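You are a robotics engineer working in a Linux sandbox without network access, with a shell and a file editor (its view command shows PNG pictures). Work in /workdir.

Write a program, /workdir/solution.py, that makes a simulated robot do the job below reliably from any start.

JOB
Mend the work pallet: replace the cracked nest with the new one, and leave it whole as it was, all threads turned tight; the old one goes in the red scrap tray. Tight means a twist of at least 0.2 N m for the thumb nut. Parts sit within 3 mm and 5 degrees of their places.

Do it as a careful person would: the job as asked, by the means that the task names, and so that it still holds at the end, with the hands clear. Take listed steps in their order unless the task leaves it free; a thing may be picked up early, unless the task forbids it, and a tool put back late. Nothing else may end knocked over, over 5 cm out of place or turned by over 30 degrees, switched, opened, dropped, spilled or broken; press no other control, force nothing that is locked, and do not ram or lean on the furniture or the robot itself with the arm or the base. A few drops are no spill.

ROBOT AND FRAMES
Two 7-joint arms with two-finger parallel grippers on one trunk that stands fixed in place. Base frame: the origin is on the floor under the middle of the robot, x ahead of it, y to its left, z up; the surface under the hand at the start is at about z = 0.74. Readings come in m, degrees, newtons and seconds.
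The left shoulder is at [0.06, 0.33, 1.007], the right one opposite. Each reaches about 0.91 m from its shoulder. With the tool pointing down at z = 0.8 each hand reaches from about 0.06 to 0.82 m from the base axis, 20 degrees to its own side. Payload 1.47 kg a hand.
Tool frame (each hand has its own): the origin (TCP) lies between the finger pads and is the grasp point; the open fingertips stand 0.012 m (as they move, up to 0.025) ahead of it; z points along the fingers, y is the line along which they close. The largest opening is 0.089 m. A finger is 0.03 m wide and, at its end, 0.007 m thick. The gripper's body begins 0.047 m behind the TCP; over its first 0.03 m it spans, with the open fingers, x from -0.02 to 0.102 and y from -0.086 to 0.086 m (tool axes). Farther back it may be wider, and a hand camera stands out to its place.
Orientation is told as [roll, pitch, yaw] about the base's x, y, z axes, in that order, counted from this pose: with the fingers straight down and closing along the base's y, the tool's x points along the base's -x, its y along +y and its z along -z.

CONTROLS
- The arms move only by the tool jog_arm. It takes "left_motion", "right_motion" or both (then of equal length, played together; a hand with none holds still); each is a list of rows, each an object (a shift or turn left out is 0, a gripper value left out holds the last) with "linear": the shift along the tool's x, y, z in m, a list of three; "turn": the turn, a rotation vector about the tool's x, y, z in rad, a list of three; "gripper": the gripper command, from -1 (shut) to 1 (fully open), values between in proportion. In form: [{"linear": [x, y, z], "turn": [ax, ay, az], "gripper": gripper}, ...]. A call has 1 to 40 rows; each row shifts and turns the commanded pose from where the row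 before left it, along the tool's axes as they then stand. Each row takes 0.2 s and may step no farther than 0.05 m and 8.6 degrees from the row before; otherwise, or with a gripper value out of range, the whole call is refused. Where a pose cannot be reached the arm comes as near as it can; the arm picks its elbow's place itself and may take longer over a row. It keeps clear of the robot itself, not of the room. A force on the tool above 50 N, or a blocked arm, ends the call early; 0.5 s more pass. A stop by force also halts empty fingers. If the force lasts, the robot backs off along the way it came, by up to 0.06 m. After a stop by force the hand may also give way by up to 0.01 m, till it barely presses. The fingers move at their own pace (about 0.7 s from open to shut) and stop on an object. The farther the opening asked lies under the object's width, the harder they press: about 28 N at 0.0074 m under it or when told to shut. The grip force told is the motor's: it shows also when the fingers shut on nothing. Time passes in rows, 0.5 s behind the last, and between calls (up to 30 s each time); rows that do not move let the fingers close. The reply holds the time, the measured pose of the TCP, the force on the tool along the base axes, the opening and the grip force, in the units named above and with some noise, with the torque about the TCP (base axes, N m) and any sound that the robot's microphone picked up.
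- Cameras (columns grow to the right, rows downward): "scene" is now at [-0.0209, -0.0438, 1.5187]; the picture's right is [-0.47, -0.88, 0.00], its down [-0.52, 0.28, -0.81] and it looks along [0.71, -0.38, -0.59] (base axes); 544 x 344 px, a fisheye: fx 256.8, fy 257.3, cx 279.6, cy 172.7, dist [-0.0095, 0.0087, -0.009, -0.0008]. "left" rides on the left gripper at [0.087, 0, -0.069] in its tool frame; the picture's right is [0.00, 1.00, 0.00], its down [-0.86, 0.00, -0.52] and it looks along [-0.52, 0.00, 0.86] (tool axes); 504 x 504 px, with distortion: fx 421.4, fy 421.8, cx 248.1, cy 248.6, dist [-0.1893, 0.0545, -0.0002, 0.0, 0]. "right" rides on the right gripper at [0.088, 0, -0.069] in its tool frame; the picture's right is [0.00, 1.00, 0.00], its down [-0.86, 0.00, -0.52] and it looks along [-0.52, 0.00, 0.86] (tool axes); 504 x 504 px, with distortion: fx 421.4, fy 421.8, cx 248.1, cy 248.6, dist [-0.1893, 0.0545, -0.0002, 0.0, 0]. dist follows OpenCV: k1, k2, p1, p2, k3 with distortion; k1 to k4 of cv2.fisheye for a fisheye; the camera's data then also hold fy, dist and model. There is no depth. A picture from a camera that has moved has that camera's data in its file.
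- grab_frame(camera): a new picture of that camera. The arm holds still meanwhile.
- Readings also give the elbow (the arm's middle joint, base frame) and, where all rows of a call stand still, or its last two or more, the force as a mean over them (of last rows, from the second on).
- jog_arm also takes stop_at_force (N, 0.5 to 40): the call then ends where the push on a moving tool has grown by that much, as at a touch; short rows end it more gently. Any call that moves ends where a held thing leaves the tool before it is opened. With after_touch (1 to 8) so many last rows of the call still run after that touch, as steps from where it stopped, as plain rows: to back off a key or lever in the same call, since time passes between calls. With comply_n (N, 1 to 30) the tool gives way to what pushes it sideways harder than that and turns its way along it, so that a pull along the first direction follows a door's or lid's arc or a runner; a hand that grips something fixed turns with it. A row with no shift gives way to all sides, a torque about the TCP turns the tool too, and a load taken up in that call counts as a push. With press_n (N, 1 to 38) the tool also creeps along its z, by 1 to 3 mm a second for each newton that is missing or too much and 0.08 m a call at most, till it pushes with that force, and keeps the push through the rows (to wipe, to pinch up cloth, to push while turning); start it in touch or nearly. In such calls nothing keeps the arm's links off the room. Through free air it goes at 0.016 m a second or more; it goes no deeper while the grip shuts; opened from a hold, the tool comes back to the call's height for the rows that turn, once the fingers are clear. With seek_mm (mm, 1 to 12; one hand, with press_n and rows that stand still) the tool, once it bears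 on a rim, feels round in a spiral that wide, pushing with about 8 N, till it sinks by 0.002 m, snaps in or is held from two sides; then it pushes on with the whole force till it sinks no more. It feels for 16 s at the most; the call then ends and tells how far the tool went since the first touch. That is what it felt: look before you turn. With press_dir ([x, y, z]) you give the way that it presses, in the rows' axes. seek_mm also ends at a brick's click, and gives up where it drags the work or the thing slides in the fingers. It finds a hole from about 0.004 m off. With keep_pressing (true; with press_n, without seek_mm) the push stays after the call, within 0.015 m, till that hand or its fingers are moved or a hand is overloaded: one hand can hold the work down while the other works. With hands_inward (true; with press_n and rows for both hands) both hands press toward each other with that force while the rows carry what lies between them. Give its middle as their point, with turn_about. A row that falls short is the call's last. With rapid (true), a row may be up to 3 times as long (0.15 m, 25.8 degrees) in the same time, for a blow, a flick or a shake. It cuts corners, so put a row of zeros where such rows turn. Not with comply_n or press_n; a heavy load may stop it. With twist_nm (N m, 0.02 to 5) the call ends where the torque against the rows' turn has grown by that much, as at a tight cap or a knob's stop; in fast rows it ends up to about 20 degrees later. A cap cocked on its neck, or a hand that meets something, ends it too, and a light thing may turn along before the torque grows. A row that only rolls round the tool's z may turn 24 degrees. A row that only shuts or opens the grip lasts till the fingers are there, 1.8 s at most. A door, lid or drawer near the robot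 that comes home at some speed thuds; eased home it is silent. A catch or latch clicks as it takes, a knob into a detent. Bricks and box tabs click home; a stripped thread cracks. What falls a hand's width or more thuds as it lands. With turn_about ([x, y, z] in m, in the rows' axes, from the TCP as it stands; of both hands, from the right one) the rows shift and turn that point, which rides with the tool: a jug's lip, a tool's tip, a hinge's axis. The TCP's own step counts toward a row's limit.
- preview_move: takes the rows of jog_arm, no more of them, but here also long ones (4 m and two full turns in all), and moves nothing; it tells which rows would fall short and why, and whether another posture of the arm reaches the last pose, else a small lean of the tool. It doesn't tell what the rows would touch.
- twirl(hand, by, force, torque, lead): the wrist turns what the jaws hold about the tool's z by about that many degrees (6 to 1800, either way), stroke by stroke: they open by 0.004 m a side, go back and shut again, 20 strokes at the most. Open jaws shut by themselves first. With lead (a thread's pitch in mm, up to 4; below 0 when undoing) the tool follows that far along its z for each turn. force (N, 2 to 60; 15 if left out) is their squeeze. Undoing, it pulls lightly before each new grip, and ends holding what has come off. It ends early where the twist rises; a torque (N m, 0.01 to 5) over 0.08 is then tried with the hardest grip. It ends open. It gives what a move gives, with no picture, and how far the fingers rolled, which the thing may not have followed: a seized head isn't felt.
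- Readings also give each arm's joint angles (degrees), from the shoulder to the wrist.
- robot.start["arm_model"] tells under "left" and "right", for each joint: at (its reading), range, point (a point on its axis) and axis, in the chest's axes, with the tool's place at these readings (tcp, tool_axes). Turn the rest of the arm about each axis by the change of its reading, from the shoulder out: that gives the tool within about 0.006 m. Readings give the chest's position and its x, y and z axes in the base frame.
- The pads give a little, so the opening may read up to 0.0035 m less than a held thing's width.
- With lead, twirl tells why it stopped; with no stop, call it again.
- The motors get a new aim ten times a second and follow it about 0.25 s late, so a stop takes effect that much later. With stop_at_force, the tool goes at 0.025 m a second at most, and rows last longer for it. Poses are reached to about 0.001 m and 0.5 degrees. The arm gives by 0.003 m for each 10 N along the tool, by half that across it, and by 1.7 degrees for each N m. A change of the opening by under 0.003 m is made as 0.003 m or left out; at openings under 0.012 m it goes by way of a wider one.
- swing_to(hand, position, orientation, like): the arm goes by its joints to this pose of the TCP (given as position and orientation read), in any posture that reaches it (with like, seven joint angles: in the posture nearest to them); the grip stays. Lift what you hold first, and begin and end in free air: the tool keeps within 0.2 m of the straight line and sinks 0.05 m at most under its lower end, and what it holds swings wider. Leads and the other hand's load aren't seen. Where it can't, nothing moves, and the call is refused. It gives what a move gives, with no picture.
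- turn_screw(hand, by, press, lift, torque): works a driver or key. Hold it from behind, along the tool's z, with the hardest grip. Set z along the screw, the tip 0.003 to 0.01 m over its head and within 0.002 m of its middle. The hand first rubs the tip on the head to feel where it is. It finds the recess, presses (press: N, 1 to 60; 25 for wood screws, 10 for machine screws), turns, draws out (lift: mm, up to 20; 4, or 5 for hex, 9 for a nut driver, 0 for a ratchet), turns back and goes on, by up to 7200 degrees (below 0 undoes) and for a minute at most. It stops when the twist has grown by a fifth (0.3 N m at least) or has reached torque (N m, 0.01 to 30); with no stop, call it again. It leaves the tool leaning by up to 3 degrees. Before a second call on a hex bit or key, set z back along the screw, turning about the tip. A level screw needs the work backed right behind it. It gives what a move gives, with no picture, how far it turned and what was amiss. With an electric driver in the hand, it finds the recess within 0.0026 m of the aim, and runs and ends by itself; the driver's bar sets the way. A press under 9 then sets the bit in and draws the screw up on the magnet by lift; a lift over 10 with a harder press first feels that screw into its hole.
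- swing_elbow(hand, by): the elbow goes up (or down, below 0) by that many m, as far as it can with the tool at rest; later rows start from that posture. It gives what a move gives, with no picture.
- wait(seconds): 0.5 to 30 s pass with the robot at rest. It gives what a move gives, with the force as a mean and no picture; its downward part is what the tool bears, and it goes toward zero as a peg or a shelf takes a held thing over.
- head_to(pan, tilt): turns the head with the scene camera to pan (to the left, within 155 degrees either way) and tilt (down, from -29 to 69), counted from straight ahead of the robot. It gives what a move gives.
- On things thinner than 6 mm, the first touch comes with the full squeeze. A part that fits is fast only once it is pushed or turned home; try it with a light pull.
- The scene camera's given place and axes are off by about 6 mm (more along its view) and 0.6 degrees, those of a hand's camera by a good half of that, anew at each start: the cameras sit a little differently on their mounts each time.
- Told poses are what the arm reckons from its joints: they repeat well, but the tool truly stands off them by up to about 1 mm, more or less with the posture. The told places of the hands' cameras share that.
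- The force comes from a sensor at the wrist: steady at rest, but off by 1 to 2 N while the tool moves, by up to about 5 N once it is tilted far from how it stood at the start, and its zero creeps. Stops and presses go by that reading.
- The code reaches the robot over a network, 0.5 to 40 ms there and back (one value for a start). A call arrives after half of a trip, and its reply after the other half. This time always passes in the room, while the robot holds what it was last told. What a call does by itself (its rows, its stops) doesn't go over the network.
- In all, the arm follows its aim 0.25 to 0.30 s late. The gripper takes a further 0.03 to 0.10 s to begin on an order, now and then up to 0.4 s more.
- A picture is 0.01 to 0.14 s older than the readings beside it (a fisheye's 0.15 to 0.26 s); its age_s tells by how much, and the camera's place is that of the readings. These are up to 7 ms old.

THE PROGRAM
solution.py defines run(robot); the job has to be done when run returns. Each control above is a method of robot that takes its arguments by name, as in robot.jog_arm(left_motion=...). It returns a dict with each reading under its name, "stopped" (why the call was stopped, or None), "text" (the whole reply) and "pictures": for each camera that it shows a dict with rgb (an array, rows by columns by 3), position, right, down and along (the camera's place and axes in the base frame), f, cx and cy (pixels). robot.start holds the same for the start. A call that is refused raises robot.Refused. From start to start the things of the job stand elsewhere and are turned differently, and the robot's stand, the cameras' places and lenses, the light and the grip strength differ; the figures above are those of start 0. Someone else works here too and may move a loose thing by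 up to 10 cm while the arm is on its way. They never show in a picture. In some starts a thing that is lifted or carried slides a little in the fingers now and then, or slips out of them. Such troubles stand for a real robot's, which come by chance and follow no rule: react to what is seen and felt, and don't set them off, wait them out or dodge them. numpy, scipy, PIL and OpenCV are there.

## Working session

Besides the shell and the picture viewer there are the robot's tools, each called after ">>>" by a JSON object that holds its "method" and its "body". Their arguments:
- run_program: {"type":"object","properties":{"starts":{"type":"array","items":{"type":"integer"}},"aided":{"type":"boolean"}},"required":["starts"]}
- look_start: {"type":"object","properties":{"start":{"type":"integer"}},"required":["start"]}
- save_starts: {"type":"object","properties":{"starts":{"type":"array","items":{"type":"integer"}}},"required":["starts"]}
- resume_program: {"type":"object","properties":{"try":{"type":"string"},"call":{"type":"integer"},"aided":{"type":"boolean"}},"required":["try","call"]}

Start 0 reads:
clock: 0.0
left_position: [0.3744, 0.1154, 1.0864]
left_orientation: [0.0, -0.2, -0.1]
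left_contact_force: [0.0, 0.0, 0.0]
left_moment: [0.0, 0.0, 0.0]
left_gripper_width: 0.0887
left_finger_force: 0.1
left_joint angles: [60.5, -20.7, -21.2, 116.5, -7.5, 82.9, -138.7]
left_elbow: [0.048, 0.39, 1.2981]
right_position: [0.3655, -0.1421, 1.085]
right_orientation: [0.0, -0.1, 0.1]
right_contact_force: [0.0, 0.0, 0.0]
right_moment: [0.0, 0.0, 0.0]
right_gripper_width: 0.0887
right_finger_force: 0.0
right_joint angles: [59.5, -25.4, -21.7, 120.1, -9.2, 83.7, -139.3]
right_elbow: [0.0359, -0.41, 1.2931]
chest position: [0.0001, 0.0001, 1.0069]
chest axes: [[1.0, 0.0004, 0.0], [-0.0004, 1.0, 0.0], [0.0, 0.0, 1.0]]
head pan, tilt: [-28.4, 36.1]
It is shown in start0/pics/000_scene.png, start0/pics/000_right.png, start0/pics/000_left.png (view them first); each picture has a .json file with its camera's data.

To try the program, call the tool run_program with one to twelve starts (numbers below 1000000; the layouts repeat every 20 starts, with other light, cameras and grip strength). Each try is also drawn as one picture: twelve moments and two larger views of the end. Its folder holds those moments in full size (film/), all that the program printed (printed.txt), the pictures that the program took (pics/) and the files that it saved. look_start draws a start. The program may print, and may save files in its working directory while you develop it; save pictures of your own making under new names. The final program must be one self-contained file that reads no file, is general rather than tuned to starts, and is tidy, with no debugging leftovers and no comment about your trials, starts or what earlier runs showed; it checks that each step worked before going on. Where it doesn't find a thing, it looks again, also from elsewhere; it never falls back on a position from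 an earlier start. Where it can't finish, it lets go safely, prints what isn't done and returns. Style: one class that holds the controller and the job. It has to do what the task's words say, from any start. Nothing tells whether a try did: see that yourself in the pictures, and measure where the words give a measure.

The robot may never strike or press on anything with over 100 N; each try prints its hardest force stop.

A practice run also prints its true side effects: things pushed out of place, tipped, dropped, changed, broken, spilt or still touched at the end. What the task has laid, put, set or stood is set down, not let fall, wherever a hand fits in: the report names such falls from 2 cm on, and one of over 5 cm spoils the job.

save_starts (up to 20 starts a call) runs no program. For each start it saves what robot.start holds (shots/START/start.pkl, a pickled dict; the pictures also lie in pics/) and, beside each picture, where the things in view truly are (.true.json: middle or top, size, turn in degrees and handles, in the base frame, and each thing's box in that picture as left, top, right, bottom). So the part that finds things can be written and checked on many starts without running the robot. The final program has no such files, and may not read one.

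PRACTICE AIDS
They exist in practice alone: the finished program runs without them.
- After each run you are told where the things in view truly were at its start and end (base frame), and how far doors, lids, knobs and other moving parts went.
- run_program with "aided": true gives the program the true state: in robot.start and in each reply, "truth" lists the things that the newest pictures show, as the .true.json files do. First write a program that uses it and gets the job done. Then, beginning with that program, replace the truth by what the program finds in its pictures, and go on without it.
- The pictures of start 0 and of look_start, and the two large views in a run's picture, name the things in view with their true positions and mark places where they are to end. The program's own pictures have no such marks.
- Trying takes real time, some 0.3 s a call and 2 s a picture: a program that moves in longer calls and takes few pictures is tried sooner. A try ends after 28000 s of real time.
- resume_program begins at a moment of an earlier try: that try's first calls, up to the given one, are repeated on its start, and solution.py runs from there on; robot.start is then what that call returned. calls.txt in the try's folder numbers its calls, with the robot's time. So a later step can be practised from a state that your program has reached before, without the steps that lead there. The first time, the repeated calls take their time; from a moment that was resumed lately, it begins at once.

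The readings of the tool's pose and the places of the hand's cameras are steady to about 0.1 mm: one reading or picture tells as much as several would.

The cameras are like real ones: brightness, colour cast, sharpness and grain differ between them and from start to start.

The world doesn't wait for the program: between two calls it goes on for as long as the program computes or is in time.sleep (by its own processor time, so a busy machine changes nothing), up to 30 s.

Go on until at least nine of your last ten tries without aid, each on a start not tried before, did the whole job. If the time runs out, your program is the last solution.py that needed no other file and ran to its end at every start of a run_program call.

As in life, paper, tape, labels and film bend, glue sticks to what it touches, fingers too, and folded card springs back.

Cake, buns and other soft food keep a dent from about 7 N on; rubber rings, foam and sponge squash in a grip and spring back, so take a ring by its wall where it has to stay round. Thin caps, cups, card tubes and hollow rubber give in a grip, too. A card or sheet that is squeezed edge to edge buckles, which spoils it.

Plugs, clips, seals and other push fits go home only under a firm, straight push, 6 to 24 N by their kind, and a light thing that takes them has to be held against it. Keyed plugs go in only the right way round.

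```bash
cd /workdir && ls -laR . | head -50 && for f in start0/pics/*.json; do echo $f; cat $f; echo; done; nproc; free -g; python3 -c "import cv2, numpy, scipy; print(cv2.__version__, numpy.__version__, scipy.__version__)"; pip list 2>/dev/null
```

```text
.:
total 16
drwxr-xr-x  4 agent agent 4096 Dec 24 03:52 .
drwxr-xr-x 22 root  root  4096 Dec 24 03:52 ..
drwxr-xr-x  2 agent agent 4096 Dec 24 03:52 pics
drwxr-xr-x  3 agent agent 4096 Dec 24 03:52 start0

./pics:
total 8
drwxr-xr-x 2 agent agent 4096 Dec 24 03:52 .
drwxr-xr-x 4 agent agent 4096 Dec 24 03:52 ..

./start0:
total 12
drwxr-xr-x 3 agent agent 4096 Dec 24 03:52 .
drwxr-xr-x 4 agent agent 4096 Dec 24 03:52 ..
drwxr-xr-x 2 agent agent 4096 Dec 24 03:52 pics

./start0/pics:
total 868
drwxr-xr-x 2 agent agent   4096 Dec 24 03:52 .
drwxr-xr-x 3 agent agent   4096 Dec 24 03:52 ..
-rw-r--r-- 1 agent agent    273 Jan  1  1970 000_left.json
-rw-r--r-- 1 agent agent 332531 Jan  1  1970 000_left.png
-rw-r--r-- 1 agent agent    269 Jan  1  1970 000_right.json
-rw-r--r-- 1 agent agent 288586 Jan  1  1970 000_right.png
-rw-r--r-- 1 agent agent    274 Jan  1  1970 000_scene.json
-rw-r--r-- 1 agent agent 239997 Jan  1  1970 000_scene.png
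start0/pics/000_left.json
{"position": [0.2879, 0.1163, 1.1559], "right": [0.0024, 1.0, -0.0006], "down": [0.8544, -0.0017, 0.5196], "along": [0.5196, -0.0018, -0.8544], "f": 421.4, "cx": 248.1, "cy": 248.6, "fy": 421.8, "dist": [-0.1893, 0.0545, -0.0002, 0.0, 0], "model": "radial", "age_s": 0.108}
start0/pics/000_right.json
{"position": [0.2783, -0.1419, 1.1535], "right": [-0.0017, 1.0, -0.001], "down": [0.8556, 0.0019, 0.5178], "along": [0.5178, 0.0, -0.8556], "f": 421.4, "cx": 248.1, "cy": 248.6, "fy": 421.8, "dist": [-0.1893, 0.0545, -0.0002, 0.0, 0], "model": "radial", "age_s": 0.109}
start0/pics/000_scene.json
{"position": [-0.0209, -0.0438, 1.5187], "right": [-0.475, -0.88, 0.0], "down": [-0.5188, 0.2801, -0.8077], "along": [0.7108, -0.3837, -0.5896], "f": 256.8, "cx": 279.6, "cy": 172.7, "fy": 257.3, "dist": [-0.0095, 0.0087, -0.009, -0.0008], "model": "fisheye", "age_s": 0.21}
2
               total        used        free      shared  buff/cache   available
Mem:               3           0           3           0           0           3
Swap:              0           0           0
4.12.0 2.3.5 1.16.1
```

View /workdir/start0/pics/000_scene.png

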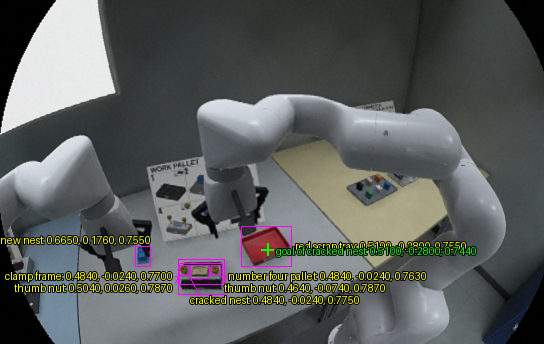

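View /workdir/start0/pics/000_right.png

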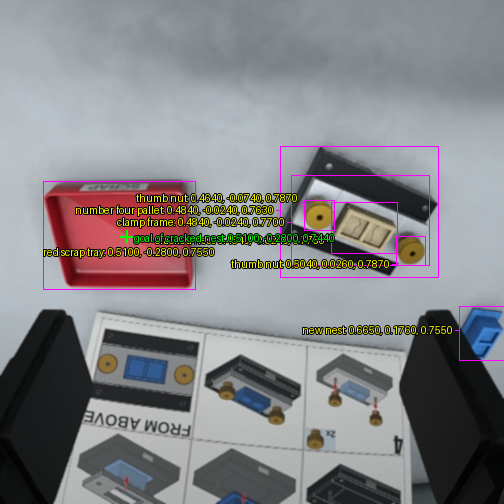

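View /workdir/start0/pics/000_left.png

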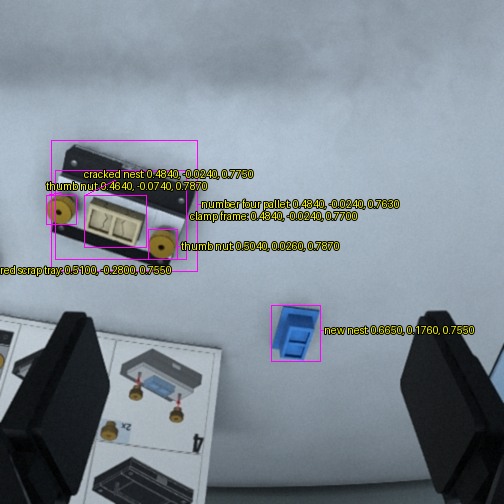

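>>> {"method": "save_starts", "body": {"starts": [0,1,2,3,4,5,6,7,8,9,10,11,12,13,14,15,16,17,18,19]}}

```text
shots/0: start.pkl, pics/000_scene.true.json, pics/000_right.true.json, pics/000_left.true.json
shots/1: start.pkl, pics/000_scene.true.json, pics/000_right.true.json, pics/000_left.true.json
shots/2: start.pkl, pics/000_scene.true.json, pics/000_right.true.json, pics/000_left.true.json
shots/3: start.pkl, pics/000_scene.true.json, pics/000_right.true.json, pics/000_left.true.json
shots/4: start.pkl, pics/000_scene.true.json, pics/000_right.true.json, pics/000_left.true.json
shots/5: start.pkl, pics/000_scene.true.json, pics/000_right.true.json, pics/000_left.true.json
shots/6: start.pkl, pics/000_scene.true.json, pics/000_right.true.json, pics/000_left.true.json
shots/7: start.pkl, pics/000_scene.true.json, pics/000_right.true.json, pics/000_left.true.json
shots/8: start.pkl, pics/000_scene.true.json, pics/000_right.true.json, pics/000_left.true.json
shots/9: start.pkl, pics/000_scene.true.json, pics/000_right.true.json, pics/000_left.true.json
shots/10: start.pkl, pics/000_scene.true.json, pics/000_right.true.json, pics/000_left.true.json
shots/11: start.pkl, pics/000_scene.true.json, pics/000_right.true.json, pics/000_left.true.json
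shots/12: start.pkl, pics/000_scene.true.json, pics/000_right.true.json, pics/000_left.true.json
shots/13: start.pkl, pics/000_scene.true.json, pics/000_right.true.json, pics/000_left.true.json
shots/14: start.pkl, pics/000_scene.true.json, pics/000_right.true.json, pics/000_left.true.json
shots/15: start.pkl, pics/000_scene.true.json, pics/000_right.true.json, pics/000_left.true.json
shots/16: start.pkl, pics/000_scene.true.json, pics/000_right.true.json, pics/000_left.true.json
shots/17: start.pkl, pics/000_scene.true.json, pics/000_right.true.json, pics/000_left.true.json
shots/18: start.pkl, pics/000_scene.true.json, pics/000_right.true.json, pics/000_left.true.json
shots/19: start.pkl, pics/000_scene.true.json, pics/000_right.true.json, pics/000_left.true.json
```

```bash
cd /workdir && ls shots/0 shots/0/pics && cat shots/0/pics/000_scene.true.json && echo && python3 -c "
import pickle,pprint
s=pickle.load(open('shots/0/start.pkl','rb'))
for k,v in s.items():
    if k=='pictures':
        for c,p in v.items():
            print(c,{a:(b if a!='rgb' else b.shape) for a,b in p.items()})
    else: print(repr(k),':',v)
"
```

```text
shots/0:
pics
start.pkl

shots/0/pics:
000_left.json
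000_left.png
000_left.true.json
000_right.json
000_right.png
000_right.true.json
000_scene.json
000_scene.png
000_scene.true.json
{"time_s": 0.0, "things": [{"name": "number four pallet", "centre": [0.484, -0.024, 0.763], "size": [0.138, 0.1, 0.047], "yaw": -112.0, "tilt": 0, "foot_top_z": [0.74, 0.787], "box": [178, 259, 224, 294]}, {"name": "new nest", "centre": [0.665, 0.176, 0.755], "size": [0.074, 0.048, 0.031], "yaw": -10.0, "tilt": 0, "foot_top_z": [0.74, 0.771], "box": [135, 246, 150, 266]}, {"name": "clamp frame", "centre": [0.484, -0.024, 0.77], "size": [0.136, 0.052, 0.01], "yaw": -112.0, "tilt": 0, "foot_top_z": [0.765, 0.775], "box": [179, 263, 222, 284]}, {"name": "thumb nut", "centre": [0.504, 0.026, 0.787], "size": [0.028, 0.028, 0.024], "yaw": -112.0, "tilt": 0, "foot_top_z": [0.775, 0.799], "box": [179, 265, 189, 275]}, {"name": "thumb nut", "centre": [0.464, -0.074, 0.787], "size": [0.028, 0.028, 0.024], "yaw": -112.0, "tilt": 0, "foot_top_z": [0.775, 0.799], "box": [211, 265, 220, 275]}, {"name": "cracked nest", "centre": [0.484, -0.024, 0.775], "size": [0.074, 0.048, 0.031], "yaw": -112.0, "tilt": 0, "foot_top_z": [0.76, 0.791], "box": [190, 265, 209, 278]}, {"name": "red scrap tray", "top": [0.51, -0.28, 0.744], "size": [0.142, 0.112], "yaw": -90.0}, {"name": "red scrap tray", "centre": [0.51, -0.28, 0.755], "size": [0.15, 0.12, 0.03], "yaw": -90.0, "tilt": 0, "foot_top_z": [0.74, 0.77], "box": [241, 226, 291, 266]}]}
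'stopped' : None
'text' : clock: 0.0
left_position: [0.3744, 0.1154, 1.0864]
left_orientation: [0.0, -0.2, -0.1]
left_contact_force: [0.0, 0.0, 0.0]
left_moment: [0.0, 0.0, 0.0]
left_gripper_width: 0.0887
left_finger_force: 0.1
left_joint angles: [60.5, -20.7, -21.2, 116.5, -7.5, 82.9, -138.7]
left_elbow: [0.048, 0.39, 1.2981]
right_position: [0.3655, -0.1421, 1.085]
right_orientation: [0.0, -0.1, 0.1]
right_contact_force: [0.0, 0.0, 0.0]
right_moment: [0.0, 0.0, 0.0]
right_gripper_width: 0.0887
right_finger_force: 0.0
right_joint angles: [59.5, -25.4, -21.7, 120.1, -9.2, 83.7, -139.3]
right_elbow: [0.0359, -0.41, 1.2931]
chest position: [0.0001, 0.0001, 1.0069]
chest axes: [[1.0, 0.0004, 0.0], [-0.0004, 1.0, 0.0], [0.0, 0.0, 1.0]]
head pan, tilt: [-28.4, 36.1]
'clock' : 0.0
'left_position' : [0.3744, 0.1154, 1.0864]
'left_orientation' : [0.0, -0.2, -0.1]
'left_contact_force' : [0.0, 0.0, 0.0]
'left_moment' : [0.0, 0.0, 0.0]
'left_gripper_width' : 0.0887
'left_finger_force' : 0.1
'left_joint angles' : [60.5, -20.7, -21.2, 116.5, -7.5, 82.9, -138.7]
'left_elbow' : [0.048, 0.39, 1.2981]
'right_position' : [0.3655, -0.1421, 1.085]
'right_orientation' : [0.0, -0.1, 0.1]
'right_contact_force' : [0.0, 0.0, 0.0]
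'right_moment' : [0.0, 0.0, 0.0]
'right_gripper_width' : 0.0887
'right_finger_force' : 0.0
'right_joint angles' : [59.5, -25.4, -21.7, 120.1, -9.2, 83.7, -139.3]
'right_elbow' : [0.0359, -0.41, 1.2931]
'chest position' : [0.0001, 0.0001, 1.0069]
'chest axes' : [[1.0, 0.0004, 0.0], [-0.0004, 1.0, 0.0], [0.0, 0.0, 1.0]]
'head pan, tilt' : [-28.4, 36.1]
scene {'position': array([-0.0209, -0.0438,  1.5187]), 'right': array([-0.475, -0.88 ,  0.   ]), 'down': array([-0.5188,  0.2801, -0.8077]), 'along': array([ 0.7108, -0.3837, -0.5896]), 'f': 256.8, 'cx': 279.6, 'cy': 172.7, 'fy': 257.3, 'dist': array([-0.0095,  0.0087, -0.009 , -0.0008]), 'model': 'fisheye', 'age_s': 0.21, 'rgb': (344, 544, 3)}
right {'position': array([ 0.2783, -0.1419,  1.1535]), 'right': array([-0.0017,  1.    , -0.001 ]), 'down': array([0.8556, 0.0019, 0.5178]), 'along': array([ 0.5178,  0.    , -0.8556]), 'f': 421.4, 'cx': 248.1, 'cy': 248.6, 'fy': 421.8, 'dist': array([-0.1893,  0.0545, -0.0002,  0.    ,  0.    ]), 'model': 'radial', 'age_s': 0.109, 'rgb': (504, 504, 3)}
left {'position': array([0.2879, 0.1163, 1.1559]), 'right': array([ 2.4e-03,  1.0e+00, -6.0e-04]), 'down': array([ 0.8544, -0.0017,  0.5196]), 'along': array([ 0.5196, -0.0018, -0.8544]), 'f': 421.4, 'cx': 248.1, 'cy': 248.6, 'fy': 421.8, 'dist': array([-0.1893,  0.0545, -0.0002,  0.    ,  0.    ]), 'model': 'radial', 'age_s': 0.108, 'rgb': (504, 504, 3)}
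'arm_model' : {'left': {'at': [60.52, -20.67, -21.2, 116.46, -7.53, 82.86, -138.67], 'range': [[-175.0, 175.0], [-116.0, 118.0], [-175.0, 175.0], [-3.0, 181.0], [-175.0, 175.0], [-95.0, 178.0], [-175.0, 175.0]], 'point': [[0.06, 0.33, 0.0], [0.06, 0.33, 0.0], [0.0091, 0.42, 0.2741], [0.0482, 0.3895, 0.2914], [0.3165, 0.1656, 0.3258], [0.3165, 0.1656, 0.3258], [0.3737, 0.1153, 0.229]], 'axis': [[0.0, 0.0, -1.0], [0.8705, 0.4922, 0.0], [0.1737, -0.3072, -0.9357], [0.645, 0.7534, -0.1276], [-0.7436, 0.6573, 0.1223], [0.6625, 0.749, 0.0025], [-0.0032, -0.0005, 1.0]], 'slides': [False, False, False, False, False, False, False], 'tcp': [0.3742, 0.1154, 0.0792], 'tool_axes': [[-1.0, 0.0028, -0.0032], [0.0028, 1.0, 0.0005], [0.0032, 0.0005, -1.0]]}, 'right': {'at': [59.48, -25.37, -21.67, 120.09, -9.2, 83.72, -139.32], 'range': [[-175.0, 175.0], [-116.0, 118.0], [-175.0, 175.0], [-3.0, 181.0], [-175.0, 175.0], [-95.0, 178.0], [-175.0, 175.0]], 'point': [[0.06, -0.33, 0.0], [0.06, -0.33, 0.0], [-0.0037, -0.4381, 0.2648], [0.0354, -0.41, 0.2857], [0.3077, -0.1917, 0.3245], [0.3077, -0.1917, 0.3245], [0.3654, -0.1421, 0.2276]], 'axis': [[0.0, 0.0, 1.0], [-0.8615, 0.5078, 0.0], [-0.2175, -0.369, 0.9036], [-0.6312, 0.7593, 0.1582], [0.7532, 0.6487, -0.1086], [-0.6527, 0.7577, -0.0008], [0.0011, -0.0001, -1.0]], 'slides': [False, False, False, False, False, False, False], 'tcp': [0.3655, -0.1422, 0.0778], 'tool_axes': [[-1.0, -0.0011, -0.0011], [-0.0011, 1.0, -0.0001], [0.0011, -0.0001, -1.0]]}}
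```

```bash
cd /workdir && python3 -c "
import json,pickle
for i in range(20):
    s=pickle.load(open(f'shots/{i}/start.pkl','rb'))
    print('---',i,s['left_position'],s['right_position'],s['head pan, tilt'],s['chest position'], s['chest axes'][0])
    seen={}
    for c in ['scene','left','right']:
        t=json.load(open(f'shots/{i}/pics/000_{c}.true.json'))
        if isinstance(t,dict): t=t.get('things',t)
        for o in t:
            key=json.dumps({k:v for k,v in o.items() if k not in('box',)})
            seen.setdefault(key,[]).append(c[0])
    for k,v in seen.items(): print(k,''.join(v))
" | head -60
```

```text
--- 0 [0.3744, 0.1154, 1.0864] [0.3655, -0.1421, 1.085] [-28.4, 36.1] [0.0001, 0.0001, 1.0069] [1.0, 0.0004, 0.0]
{"name": "number four pallet", "centre": [0.484, -0.024, 0.763], "size": [0.138, 0.1, 0.047], "yaw": -112.0, "tilt": 0, "foot_top_z": [0.74, 0.787]} slr
{"name": "new nest", "centre": [0.665, 0.176, 0.755], "size": [0.074, 0.048, 0.031], "yaw": -10.0, "tilt": 0, "foot_top_z": [0.74, 0.771]} slr
{"name": "clamp frame", "centre": [0.484, -0.024, 0.77], "size": [0.136, 0.052, 0.01], "yaw": -112.0, "tilt": 0, "foot_top_z": [0.765, 0.775]} slr
{"name": "thumb nut", "centre": [0.504, 0.026, 0.787], "size": [0.028, 0.028, 0.024], "yaw": -112.0, "tilt": 0, "foot_top_z": [0.775, 0.799]} slr
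{"name": "thumb nut", "centre": [0.464, -0.074, 0.787], "size": [0.028, 0.028, 0.024], "yaw": -112.0, "tilt": 0, "foot_top_z": [0.775, 0.799]} slr
{"name": "cracked nest", "centre": [0.484, -0.024, 0.775], "size": [0.074, 0.048, 0.031], "yaw": -112.0, "tilt": 0, "foot_top_z": [0.76, 0.791]} slr
{"name": "red scrap tray", "top": [0.51, -0.28, 0.744], "size": [0.142, 0.112], "yaw": -90.0} slr
{"name": "red scrap tray", "centre": [0.51, -0.28, 0.755], "size": [0.15, 0.12, 0.03], "yaw": -90.0, "tilt": 0, "foot_top_z": [0.74, 0.77]} slr
--- 1 [0.3715, 0.1234, 1.0703] [0.423, -0.1883, 1.0211] [8.8, 56.8] [-0.0001, -0.0001, 1.0071] [1.0, 0.0004, 0.0]
{"name": "number four pallet", "centre": [0.407, -0.056, 0.763], "size": [0.138, 0.1, 0.047], "yaw": -101.0, "tilt": 0, "foot_top_z": [0.74, 0.787]} slr
{"name": "new nest", "centre": [0.334, 0.229, 0.755], "size": [0.074, 0.048, 0.031], "yaw": 27.0, "tilt": 0, "foot_top_z": [0.74, 0.771]} slr
{"name": "clamp frame", "centre": [0.407, -0.056, 0.77], "size": [0.136, 0.052, 0.01], "yaw": -101.0, "tilt": 0, "foot_top_z": [0.765, 0.775]} slr
{"name": "thumb nut", "centre": [0.417, -0.003, 0.787], "size": [0.028, 0.028, 0.024], "yaw": -101.0, "tilt": 0, "foot_top_z": [0.775, 0.799]} slr
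{"name": "thumb nut", "centre": [0.397, -0.109, 0.787], "size": [0.028, 0.028, 0.024], "yaw": -101.0, "tilt": 0, "foot_top_z": [0.775, 0.799]} slr
{"name": "cracked nest", "centre": [0.407, -0.056, 0.775], "size": [0.074, 0.048, 0.031], "yaw": -101.0, "tilt": 0, "foot_top_z": [0.76, 0.791]} slr
{"name": "red scrap tray", "top": [0.51, -0.23, 0.744], "size": [0.142, 0.112], "yaw": -90.0} slr
{"name": "red scrap tray", "centre": [0.51, -0.23, 0.755], "size": [0.15, 0.12, 0.03], "yaw": -90.0, "tilt": 0, "foot_top_z": [0.74, 0.77]} slr
{"name": "pallet leaflet", "centre": [0.656, 0.091, 0.873], "size": [0.42, 0.193, 0.265], "yaw": -110.0, "tilt": 0, "foot_top_z": [0.74, 1.005]} slr
--- 2 [0.393, 0.2444, 1.092] [0.4537, -0.0915, 0.9929] [10.9, 53.8] [0.0, -0.0002, 1.007] [1.0, 0.0004, 0.0]
{"name": "number four pallet", "centre": [0.455, 0.112, 0.763], "size": [0.138, 0.1, 0.047], "yaw": -99.0, "tilt": 0, "foot_top_z": [0.74, 0.787]} slr
{"name": "new nest", "centre": [0.317, 0.356, 0.755], "size": [0.074, 0.048, 0.031], "yaw": -54.0, "tilt": 0, "foot_top_z": [0.74, 0.771]} slr
{"name": "clamp frame", "centre": [0.455, 0.112, 0.77], "size": [0.136, 0.052, 0.01], "yaw": -99.0, "tilt": 0, "foot_top_z": [0.765, 0.775]} slr
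{"name": "thumb nut", "centre": [0.463, 0.166, 0.787], "size": [0.028, 0.028, 0.024], "yaw": -99.0, "tilt": 0, "foot_top_z": [0.775, 0.799]} slr
{"name": "thumb nut", "centre": [0.446, 0.059, 0.787], "size": [0.028, 0.028, 0.024], "yaw": -99.0, "tilt": 0, "foot_top_z": [0.775, 0.799]} slr
{"name": "cracked nest", "centre": [0.455, 0.112, 0.775], "size": [0.074, 0.048, 0.031], "yaw": -99.0, "tilt": 0, "foot_top_z": [0.76, 0.791]} slr
{"name": "red scrap tray", "top": [0.46, -0.18, 0.744], "size": [0.142, 0.112], "yaw": -90.0} slr
{"name": "red scrap tray", "centre": [0.46, -0.18, 0.755], "size": [0.15, 0.12, 0.03], "yaw": -90.0, "tilt": 0, "foot_top_z": [0.74, 0.77]} slr
{"name": "pallet leaflet", "centre": [0.685, -0.058, 0.873], "size": [0.42, 0.193, 0.265], "yaw": -80.0, "tilt": 0, "foot_top_z": [0.74, 1.005]} slr
--- 3 [0.4421, 0.1362, 0.9914] [0.4053, -0.2226, 1.0447] [-13.1, 55.3] [-0.0, -0.0, 1.0071] [1.0, 0.0004, 0.0]
{"name": "number four pallet", "centre": [0.526, -0.07, 0.763], "size": [0.138, 0.1, 0.047], "yaw": -74.0, "tilt": 0, "foot_top_z": [0.74, 0.787]} slr
{"name": "new nest", "centre": [0.377, -0.06, 0.755], "size": [0.074, 0.048, 0.031], "yaw": -54.0, "tilt": 0, "foot_top_z": [0.74, 0.771]} slr
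{"name": "clamp frame", "centre": [0.526, -0.07, 0.77], "size": [0.136, 0.052, 0.01], "yaw": -74.0, "tilt": 0, "foot_top_z": [0.765, 0.775]} slr
{"name": "thumb nut", "centre": [0.511, -0.018, 0.787], "size": [0.028, 0.028, 0.024], "yaw": -74.0, "tilt": 0, "foot_top_z": [0.775, 0.799]} slr
{"name": "thumb nut", "centre": [0.541, -0.122, 0.787], "size": [0.028, 0.028, 0.024], "yaw": -74.0, "tilt": 0, "foot_top_z": [0.775, 0.799]} slr
{"name": "cracked nest", "centre": [0.526, -0.07, 0.775], "size": [0.074, 0.048, 0.031], "yaw": -74.0, "tilt": 0, "foot_top_z": [0.76, 0.791]} slr
{"name": "red scrap tray", "top": [0.51, -0.28, 0.744], "size": [0.142, 0.112], "yaw": -90.0} slr
{"name": "red scrap tray", "centre": [0.51, -0.28, 0.755], "size": [0.15, 0.12, 0.03], "yaw": -90.0, "tilt": 0, "foot_top_z": [0.74, 0.77]} slr
{"name": "pallet leaflet", "centre": [0.77, -0.058, 0.873], "size": [0.42, 0.193, 0.265], "yaw": -108.0, "tilt": 0, "foot_top_z": [0.74, 1.005]} slr
--- 4 [0.4435, 0.3176, 1.019] [0.5232, -0.0318, 1.0054] [-20.3, 68.8] [0.0002, -0.0001, 1.0072] [1.0, 0.0, 0.0]
{"name": "number four pallet", "centre": [0.442, 0.118, 0.763], "size": [0.138, 0.1, 0.047], "yaw": -136.0, "tilt": 0, "foot_top_z": [0.74, 0.787]} slr
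{"name": "new nest", "centre": [0.435, 0.286, 0.755], "size": [0.074, 0.048, 0.031], "yaw": -72.0, "tilt": 0, "foot_top_z": [0.74, 0.771]} slr
{"name": "clamp frame", "centre": [0.442, 0.118, 0.77], "size": [0.136, 0.052, 0.01], "yaw": -136.0, "tilt": 0, "foot_top_z": [0.765, 0.775]} slr
{"name": "thumb nut", "centre": [0.481, 0.155, 0.787], "size": [0.028, 0.028, 0.024], "yaw": -136.0, "tilt": 0, "foot_top_z": [0.775, 0.799]} slr
{"name": "thumb nut", "centre": [0.403, 0.08, 0.787], "size": [0.028, 0.028, 0.024], "yaw": -136.0, "tilt": 0, "foot_top_z": [0.775, 0.799]} slr
{"name": "cracked nest", "centre": [0.442, 0.118, 0.775], "size": [0.074, 0.048, 0.031], "yaw": -136.0, "tilt": 0, "foot_top_z": [0.76, 0.791]} slr
{"name": "red scrap tray", "top": [0.506, -0.058, 0.744], "size": [0.142, 0.112], "yaw": 179.0} slr
{"name": "red scrap tray", "centre": [0.506, -0.058, 0.755], "size": [0.15, 0.12, 0.03], "yaw": 179.0, "tilt": 0, "foot_top_z": [0.74, 0.77]} slr
{"name": "pallet leaflet", "centre": [0.698, 0.163, 0.873], "size": [0.42, 0.193, 0.265], "yaw": -90.0, "tilt": 0, "foot_top_z": [0.74, 1.005]} slr
--- 5 [0.4614, 0.2711, 1.0059] [0.3685, -0.1326, 1.0735] [-11.1, 59.0] [-0.0001, 0.0001, 1.0068] [1.0, 0.0004, 0.0]
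{"name": "number four pallet", "centre": [0.488, 0.022, 0.763], "size": [0.138, 0.1, 0.047], "yaw": -112.0, "tilt": 0, "foot_top_z": [0.74, 0.787]} slr
{"name": "new nest", "centre": [0.536, 0.227, 0.755], "size": [0.074, 0.048, 0.031], "yaw": 24.0, "tilt": 0, "foot_top_z": [0.74, 0.771]} slr
{"name": "clamp frame", "centre": [0.488, 0.022, 0.77], "size": [0.136, 0.052, 0.01], "yaw": -112.0, "tilt": 0, "foot_top_z": [0.765, 0.775]} slr
{"name": "thumb nut", "centre": [0.508, 0.072, 0.787], "size": [0.028, 0.028, 0.024], "yaw": -112.0, "tilt": 0, "foot_top_z": [0.775, 0.799]} slr
{"name": "thumb nut", "centre": [0.468, -0.028, 0.787], "size": [0.028, 0.028, 0.024], "yaw": -112.0, "tilt": 0, "foot_top_z": [0.775, 0.799]} slr
{"name": "cracked nest", "centre": [0.488, 0.022, 0.775], "size": [0.074, 0.048, 0.031], "yaw": -112.0, "tilt": 0, "foot_top_z": [0.76, 0.791]} slr
{"name": "red scrap tray", "top": [0.56, -0.18, 0.744], "size": [0.142, 0.112], "yaw": -90.0} slr
{"name": "red scrap tray", "centre": [0.56, -0.18, 0.755], "size": [0.15, 0.12, 0.03], "yaw": -90.0, "tilt": 0, "foot_top_z": [0.74, 0.77]} slr
--- 6 [0.4276, 0.177, 1.0452] [0.4338, -0.1609, 0.9931] [-6.3, 56.5] [-0.0001, 0.0, 1.0069] [1.0, 0.0004, 0.0]
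{"name": "number four pallet", "centre": [0.357, 0.031, 0.763], "size": [0.138, 0.1, 0.047], "yaw": -100.0, "tilt": 0, "foot_top_z": [0.74, 0.787]} slrTraceback (most recent call last):
  File "<string>", line 13, in <module>
    for k,v in seen.items(): print(k,''.join(v))
                             ~~~~~^^^^^^^^^^^^^^
BrokenPipeError: [Errno 32] Broken pipe
```

```bash
cd /workdir && mkdir -p dev && cat > dev/summ.py <<'E'
import json,pickle
for i in range(20):
    s=pickle.load(open(f'shots/{i}/start.pkl','rb'))
    print('---',i,s['left_position'],s['left_orientation'],s['right_position'],s['right_orientation'],s['head pan, tilt'])
    seen={}
    for c in ['scene','left','right']:
        t=json.load(open(f'shots/{i}/pics/000_{c}.true.json'))['things']
        for o in t:
            if 'centre' not in o: continue
            if o['name'] in('clamp frame','thumb nut','cracked nest'): continue
            key=f"{o['name']} {o['centre']} {o['size']} {o['yaw']}"
            seen.setdefault(key,[]).append(c[0])
    for k,v in seen.items(): print('   ',k,''.join(v))
E
python3 dev/summ.py
python3 -c "
from PIL import Image
W=Image.new('RGB',(544*4,344*5))
for i in range(20):
    W.paste(Image.open(f'shots/{i}/pics/000_scene.png'),((i%4)*544,(i//4)*344))
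W.save('pics/scenes.png')
for c in ['left','right']:
    W=Image.new('RGB',(400*5,400*4))
    for i in range(20):
        W.paste(Image.open(f'shots/{i}/pics/000_{c}.png').resize((400,400)),((i%5)*400,(i//5)*400))
    W.save(f'pics/{c}s.png')
"
```

```text
--- 0 [0.3744, 0.1154, 1.0864] [0.0, -0.2, -0.1] [0.3655, -0.1421, 1.085] [0.0, -0.1, 0.1] [-28.4, 36.1]
    number four pallet [0.484, -0.024, 0.763] [0.138, 0.1, 0.047] -112.0 slr
    new nest [0.665, 0.176, 0.755] [0.074, 0.048, 0.031] -10.0 slr
    red scrap tray [0.51, -0.28, 0.755] [0.15, 0.12, 0.03] -90.0 slr
--- 1 [0.3715, 0.1234, 1.0703] [0.0, 0.0, 0.1] [0.423, -0.1883, 1.0211] [0.0, -0.1, 0.1] [8.8, 56.8]
    number four pallet [0.407, -0.056, 0.763] [0.138, 0.1, 0.047] -101.0 slr
    new nest [0.334, 0.229, 0.755] [0.074, 0.048, 0.031] 27.0 slr
    red scrap tray [0.51, -0.23, 0.755] [0.15, 0.12, 0.03] -90.0 slr
    pallet leaflet [0.656, 0.091, 0.873] [0.42, 0.193, 0.265] -110.0 slr
--- 2 [0.393, 0.2444, 1.092] [0.0, 0.0, 0.1] [0.4537, -0.0915, 0.9929] [0.0, 0.0, 0.1] [10.9, 53.8]
    number four pallet [0.455, 0.112, 0.763] [0.138, 0.1, 0.047] -99.0 slr
    new nest [0.317, 0.356, 0.755] [0.074, 0.048, 0.031] -54.0 slr
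    red scrap tray [0.46, -0.18, 0.755] [0.15, 0.12, 0.03] -90.0 slr
    pallet leaflet [0.685, -0.058, 0.873] [0.42, 0.193, 0.265] -80.0 slr
--- 3 [0.4421, 0.1362, 0.9914] [0.0, 0.0, 0.0] [0.4053, -0.2226, 1.0447] [0.1, 0.0, 0.1] [-13.1, 55.3]
    number four pallet [0.526, -0.07, 0.763] [0.138, 0.1, 0.047] -74.0 slr
    new nest [0.377, -0.06, 0.755] [0.074, 0.048, 0.031] -54.0 slr
    red scrap tray [0.51, -0.28, 0.755] [0.15, 0.12, 0.03] -90.0 slr
    pallet leaflet [0.77, -0.058, 0.873] [0.42, 0.193, 0.265] -108.0 slr
--- 4 [0.4435, 0.3176, 1.019] [0.0, 0.2, 0.0] [0.5232, -0.0318, 1.0054] [0.1, 0.0, 0.1] [-20.3, 68.8]
    number four pallet [0.442, 0.118, 0.763] [0.138, 0.1, 0.047] -136.0 slr
    new nest [0.435, 0.286, 0.755] [0.074, 0.048, 0.031] -72.0 slr
    red scrap tray [0.506, -0.058, 0.755] [0.15, 0.12, 0.03] 179.0 slr
    pallet leaflet [0.698, 0.163, 0.873] [0.42, 0.193, 0.265] -90.0 slr
--- 5 [0.4614, 0.2711, 1.0059] [0.0, -0.1, 0.2] [0.3685, -0.1326, 1.0735] [0.0, 0.0, 0.0] [-11.1, 59.0]
    number four pallet [0.488, 0.022, 0.763] [0.138, 0.1, 0.047] -112.0 slr
    new nest [0.536, 0.227, 0.755] [0.074, 0.048, 0.031] 24.0 slr
    red scrap tray [0.56, -0.18, 0.755] [0.15, 0.12, 0.03] -90.0 slr
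--- 6 [0.4276, 0.177, 1.0452] [0.0, 0.0, 0.0] [0.4338, -0.1609, 0.9931] [0.0, -0.1, 0.1] [-6.3, 56.5]
    number four pallet [0.357, 0.031, 0.763] [0.138, 0.1, 0.047] -100.0 slr
    new nest [0.508, 0.116, 0.755] [0.074, 0.048, 0.031] 143.0 slr
    red scrap tray [0.46, -0.23, 0.755] [0.15, 0.12, 0.03] -90.0 slr
    pallet leaflet [0.714, 0.098, 0.873] [0.42, 0.193, 0.265] -95.0 slr
--- 7 [0.3816, 0.0857, 1.0896] [0.0, -0.1, 0.0] [0.4609, -0.3612, 1.0482] [-0.2, -0.1, -0.2] [-29.7, 57.0]
    number four pallet [0.365, -0.091, 0.763] [0.138, 0.1, 0.047] -84.0 slr
    new nest [0.463, 0.08, 0.755] [0.074, 0.048, 0.031] 160.0 slr
    red scrap tray [0.46, -0.28, 0.755] [0.15, 0.12, 0.03] -90.0 slr
    pallet leaflet [0.677, -0.024, 0.873] [0.42, 0.193, 0.265] -101.0 slr
--- 8 [0.3776, 0.267, 1.0914] [0.1, 0.0, -0.1] [0.4538, -0.0921, 1.0364] [0.0, 0.0, 0.1] [12.8, 60.9]
    number four pallet [0.33, 0.121, 0.763] [0.138, 0.1, 0.047] -100.0 slr
    new nest [0.442, 0.105, 0.755] [0.074, 0.048, 0.031] -100.0 slr
    red scrap tray [0.421, -0.089, 0.755] [0.15, 0.12, 0.03] -180.0 slr
    pallet leaflet [0.687, 0.147, 0.873] [0.42, 0.193, 0.265] -95.0 slr
--- 9 [0.4467, 0.119, 0.9967] [0.0, 0.0, -0.1] [0.415, -0.2056, 1.0569] [0.0, -0.1, 0.0] [-7.6, 50.5]
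    number four pallet [0.37, -0.023, 0.763] [0.138, 0.1, 0.047] -103.0 slr
    new nest [0.505, 0.018, 0.755] [0.074, 0.048, 0.031] 3.0 slr
    pallet leaflet [0.676, 0.083, 0.873] [0.42, 0.193, 0.265] -94.0 slr
    red scrap tray [0.46, -0.28, 0.755] [0.15, 0.12, 0.03] -90.0 slr
--- 10 [0.4857, 0.1999, 0.9835] [-0.1, 0.0, 0.2] [0.431, -0.1688, 1.0179] [0.0, 0.0, 0.1] [26.6, 40.6]
    number four pallet [0.572, -0.042, 0.763] [0.138, 0.1, 0.047] -95.0 slr
    new nest [0.498, 0.248, 0.755] [0.074, 0.048, 0.031] 144.0 slr
    red scrap tray [0.56, -0.23, 0.755] [0.15, 0.12, 0.03] -90.0 slr
    pallet leaflet [0.775, 0.103, 0.873] [0.42, 0.193, 0.265] -82.0 slr
--- 11 [0.4458, 0.1239, 1.0256] [0.0, 0.0, 0.0] [0.4798, -0.2598, 1.017] [0.0, -0.2, 0.2] [23.4, 68.6]
    number four pallet [0.372, -0.024, 0.763] [0.138, 0.1, 0.047] -120.0 slr
    new nest [0.544, 0.173, 0.755] [0.074, 0.048, 0.031] 145.0 slr
    red scrap tray [0.393, -0.208, 0.755] [0.15, 0.12, 0.03] 100.0 slr
    pallet leaflet [0.721, -0.147, 0.873] [0.42, 0.193, 0.265] -74.0 slr
--- 12 [0.4046, 0.2248, 1.0856] [0.0, 0.0, 0.1] [0.4492, -0.1109, 1.0333] [0.0, 0.0, 0.1] [-8.2, 58.5]
    number four pallet [0.463, 0.13, 0.763] [0.138, 0.1, 0.047] -76.0 slr
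    new nest [0.44, -0.02, 0.755] [0.074, 0.048, 0.031] -58.0 slr
    red scrap tray [0.499, -0.173, 0.755] [0.15, 0.12, 0.03] 85.0 slr
    pallet leaflet [0.771, -0.018, 0.873] [0.42, 0.193, 0.265] -97.0 slr
--- 13 [0.5455, 0.3417, 1.0164] [0.0, 0.0, 0.2] [0.4402, -0.1413, 1.0308] [0.0, 0.1, 0.1] [-5.8, 48.5]
    number four pallet [0.414, 0.028, 0.763] [0.138, 0.1, 0.047] -102.0 slr
    new nest [0.434, 0.225, 0.755] [0.074, 0.048, 0.031] 109.0 slr
    red scrap tray [0.51, -0.18, 0.755] [0.15, 0.12, 0.03] -90.0 slr
    pallet leaflet [0.721, 0.114, 0.873] [0.42, 0.193, 0.265] -101.0 slr
--- 14 [0.4259, 0.1809, 1.0035] [0.0, 0.0, 0.1] [0.5503, -0.2606, 0.9895] [0.0, 0.0, 0.1] [-28.5, 68.8]
    number four pallet [0.358, -0.014, 0.763] [0.138, 0.1, 0.047] -68.0 slr
    new nest [0.403, 0.157, 0.755] [0.074, 0.048, 0.031] 101.0 slr
    red scrap tray [0.46, -0.28, 0.755] [0.15, 0.12, 0.03] -90.0 slr
    pallet leaflet [0.711, -0.057, 0.873] [0.42, 0.193, 0.265] -82.0 slr
--- 15 [0.3613, 0.1508, 1.0896] [0.0, 0.0, 0.0] [0.3728, -0.1202, 1.0718] [0.0, 0.0, 0.0] [6.0, 56.5]
    number four pallet [0.433, -0.006, 0.763] [0.138, 0.1, 0.047] -133.0 slr
    new nest [0.349, 0.223, 0.755] [0.074, 0.048, 0.031] -100.0 slr
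    red scrap tray [0.46, -0.23, 0.755] [0.15, 0.12, 0.03] -90.0 slr
    pallet leaflet [0.703, 0.127, 0.873] [0.42, 0.193, 0.265] -76.0 slr
--- 16 [0.4036, 0.3497, 1.0457] [0.1, 0.0, 0.1] [0.4483, -0.114, 0.9901] [0.0, 0.0, 0.0] [-19.3, 43.9]
    number four pallet [0.335, 0.12, 0.763] [0.138, 0.1, 0.047] -104.0 slr
    new nest [0.459, 0.073, 0.755] [0.074, 0.048, 0.031] -176.0 slr
    red scrap tray [0.46, -0.13, 0.755] [0.15, 0.12, 0.03] -90.0 slr
    pallet leaflet [0.698, 0.062, 0.873] [0.42, 0.193, 0.265] -94.0 slr
--- 17 [0.4231, 0.1865, 1.0639] [0.0, 0.1, 0.1] [0.3658, -0.1404, 1.0878] [0.0, -0.1, 0.1] [13.3, 57.4]
    number four pallet [0.392, -0.003, 0.763] [0.138, 0.1, 0.047] -84.0 slr
    new nest [0.457, 0.15, 0.755] [0.074, 0.048, 0.031] 62.0 slr
    red scrap tray [0.46, -0.23, 0.755] [0.15, 0.12, 0.03] -90.0 slr
    pallet leaflet [0.694, 0.047, 0.873] [0.42, 0.193, 0.265] -85.0 slr
--- 18 [0.4225, 0.4967, 1.0828] [0.0, -0.1, 0.2] [0.4625, -0.0241, 1.0706] [0.0, -0.1, -0.1] [15.1, 52.9]
    number four pallet [0.429, 0.196, 0.763] [0.138, 0.1, 0.047] -109.0 slr
    new nest [0.553, 0.351, 0.755] [0.074, 0.048, 0.031] 86.0 slr
    red scrap tray [0.525, -0.006, 0.755] [0.15, 0.12, 0.03] -86.0 slr
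    pallet leaflet [0.77, 0.09, 0.873] [0.42, 0.193, 0.265] -78.0 slr
--- 19 [0.4189, 0.1969, 1.0836] [0.0, 0.0, 0.0] [0.4417, -0.1389, 1.0259] [0.0, 0.0, 0.0] [6.0, 61.5]
    number four pallet [0.34, 0.043, 0.763] [0.138, 0.1, 0.047] -127.0 slr
    new nest [0.482, 0.188, 0.755] [0.074, 0.048, 0.031] -108.0 slr
    red scrap tray [0.46, -0.18, 0.755] [0.15, 0.12, 0.03] -90.0 slr
    pallet leaflet [0.645, 0.093, 0.873] [0.42, 0.193, 0.265] -92.0 slr
```

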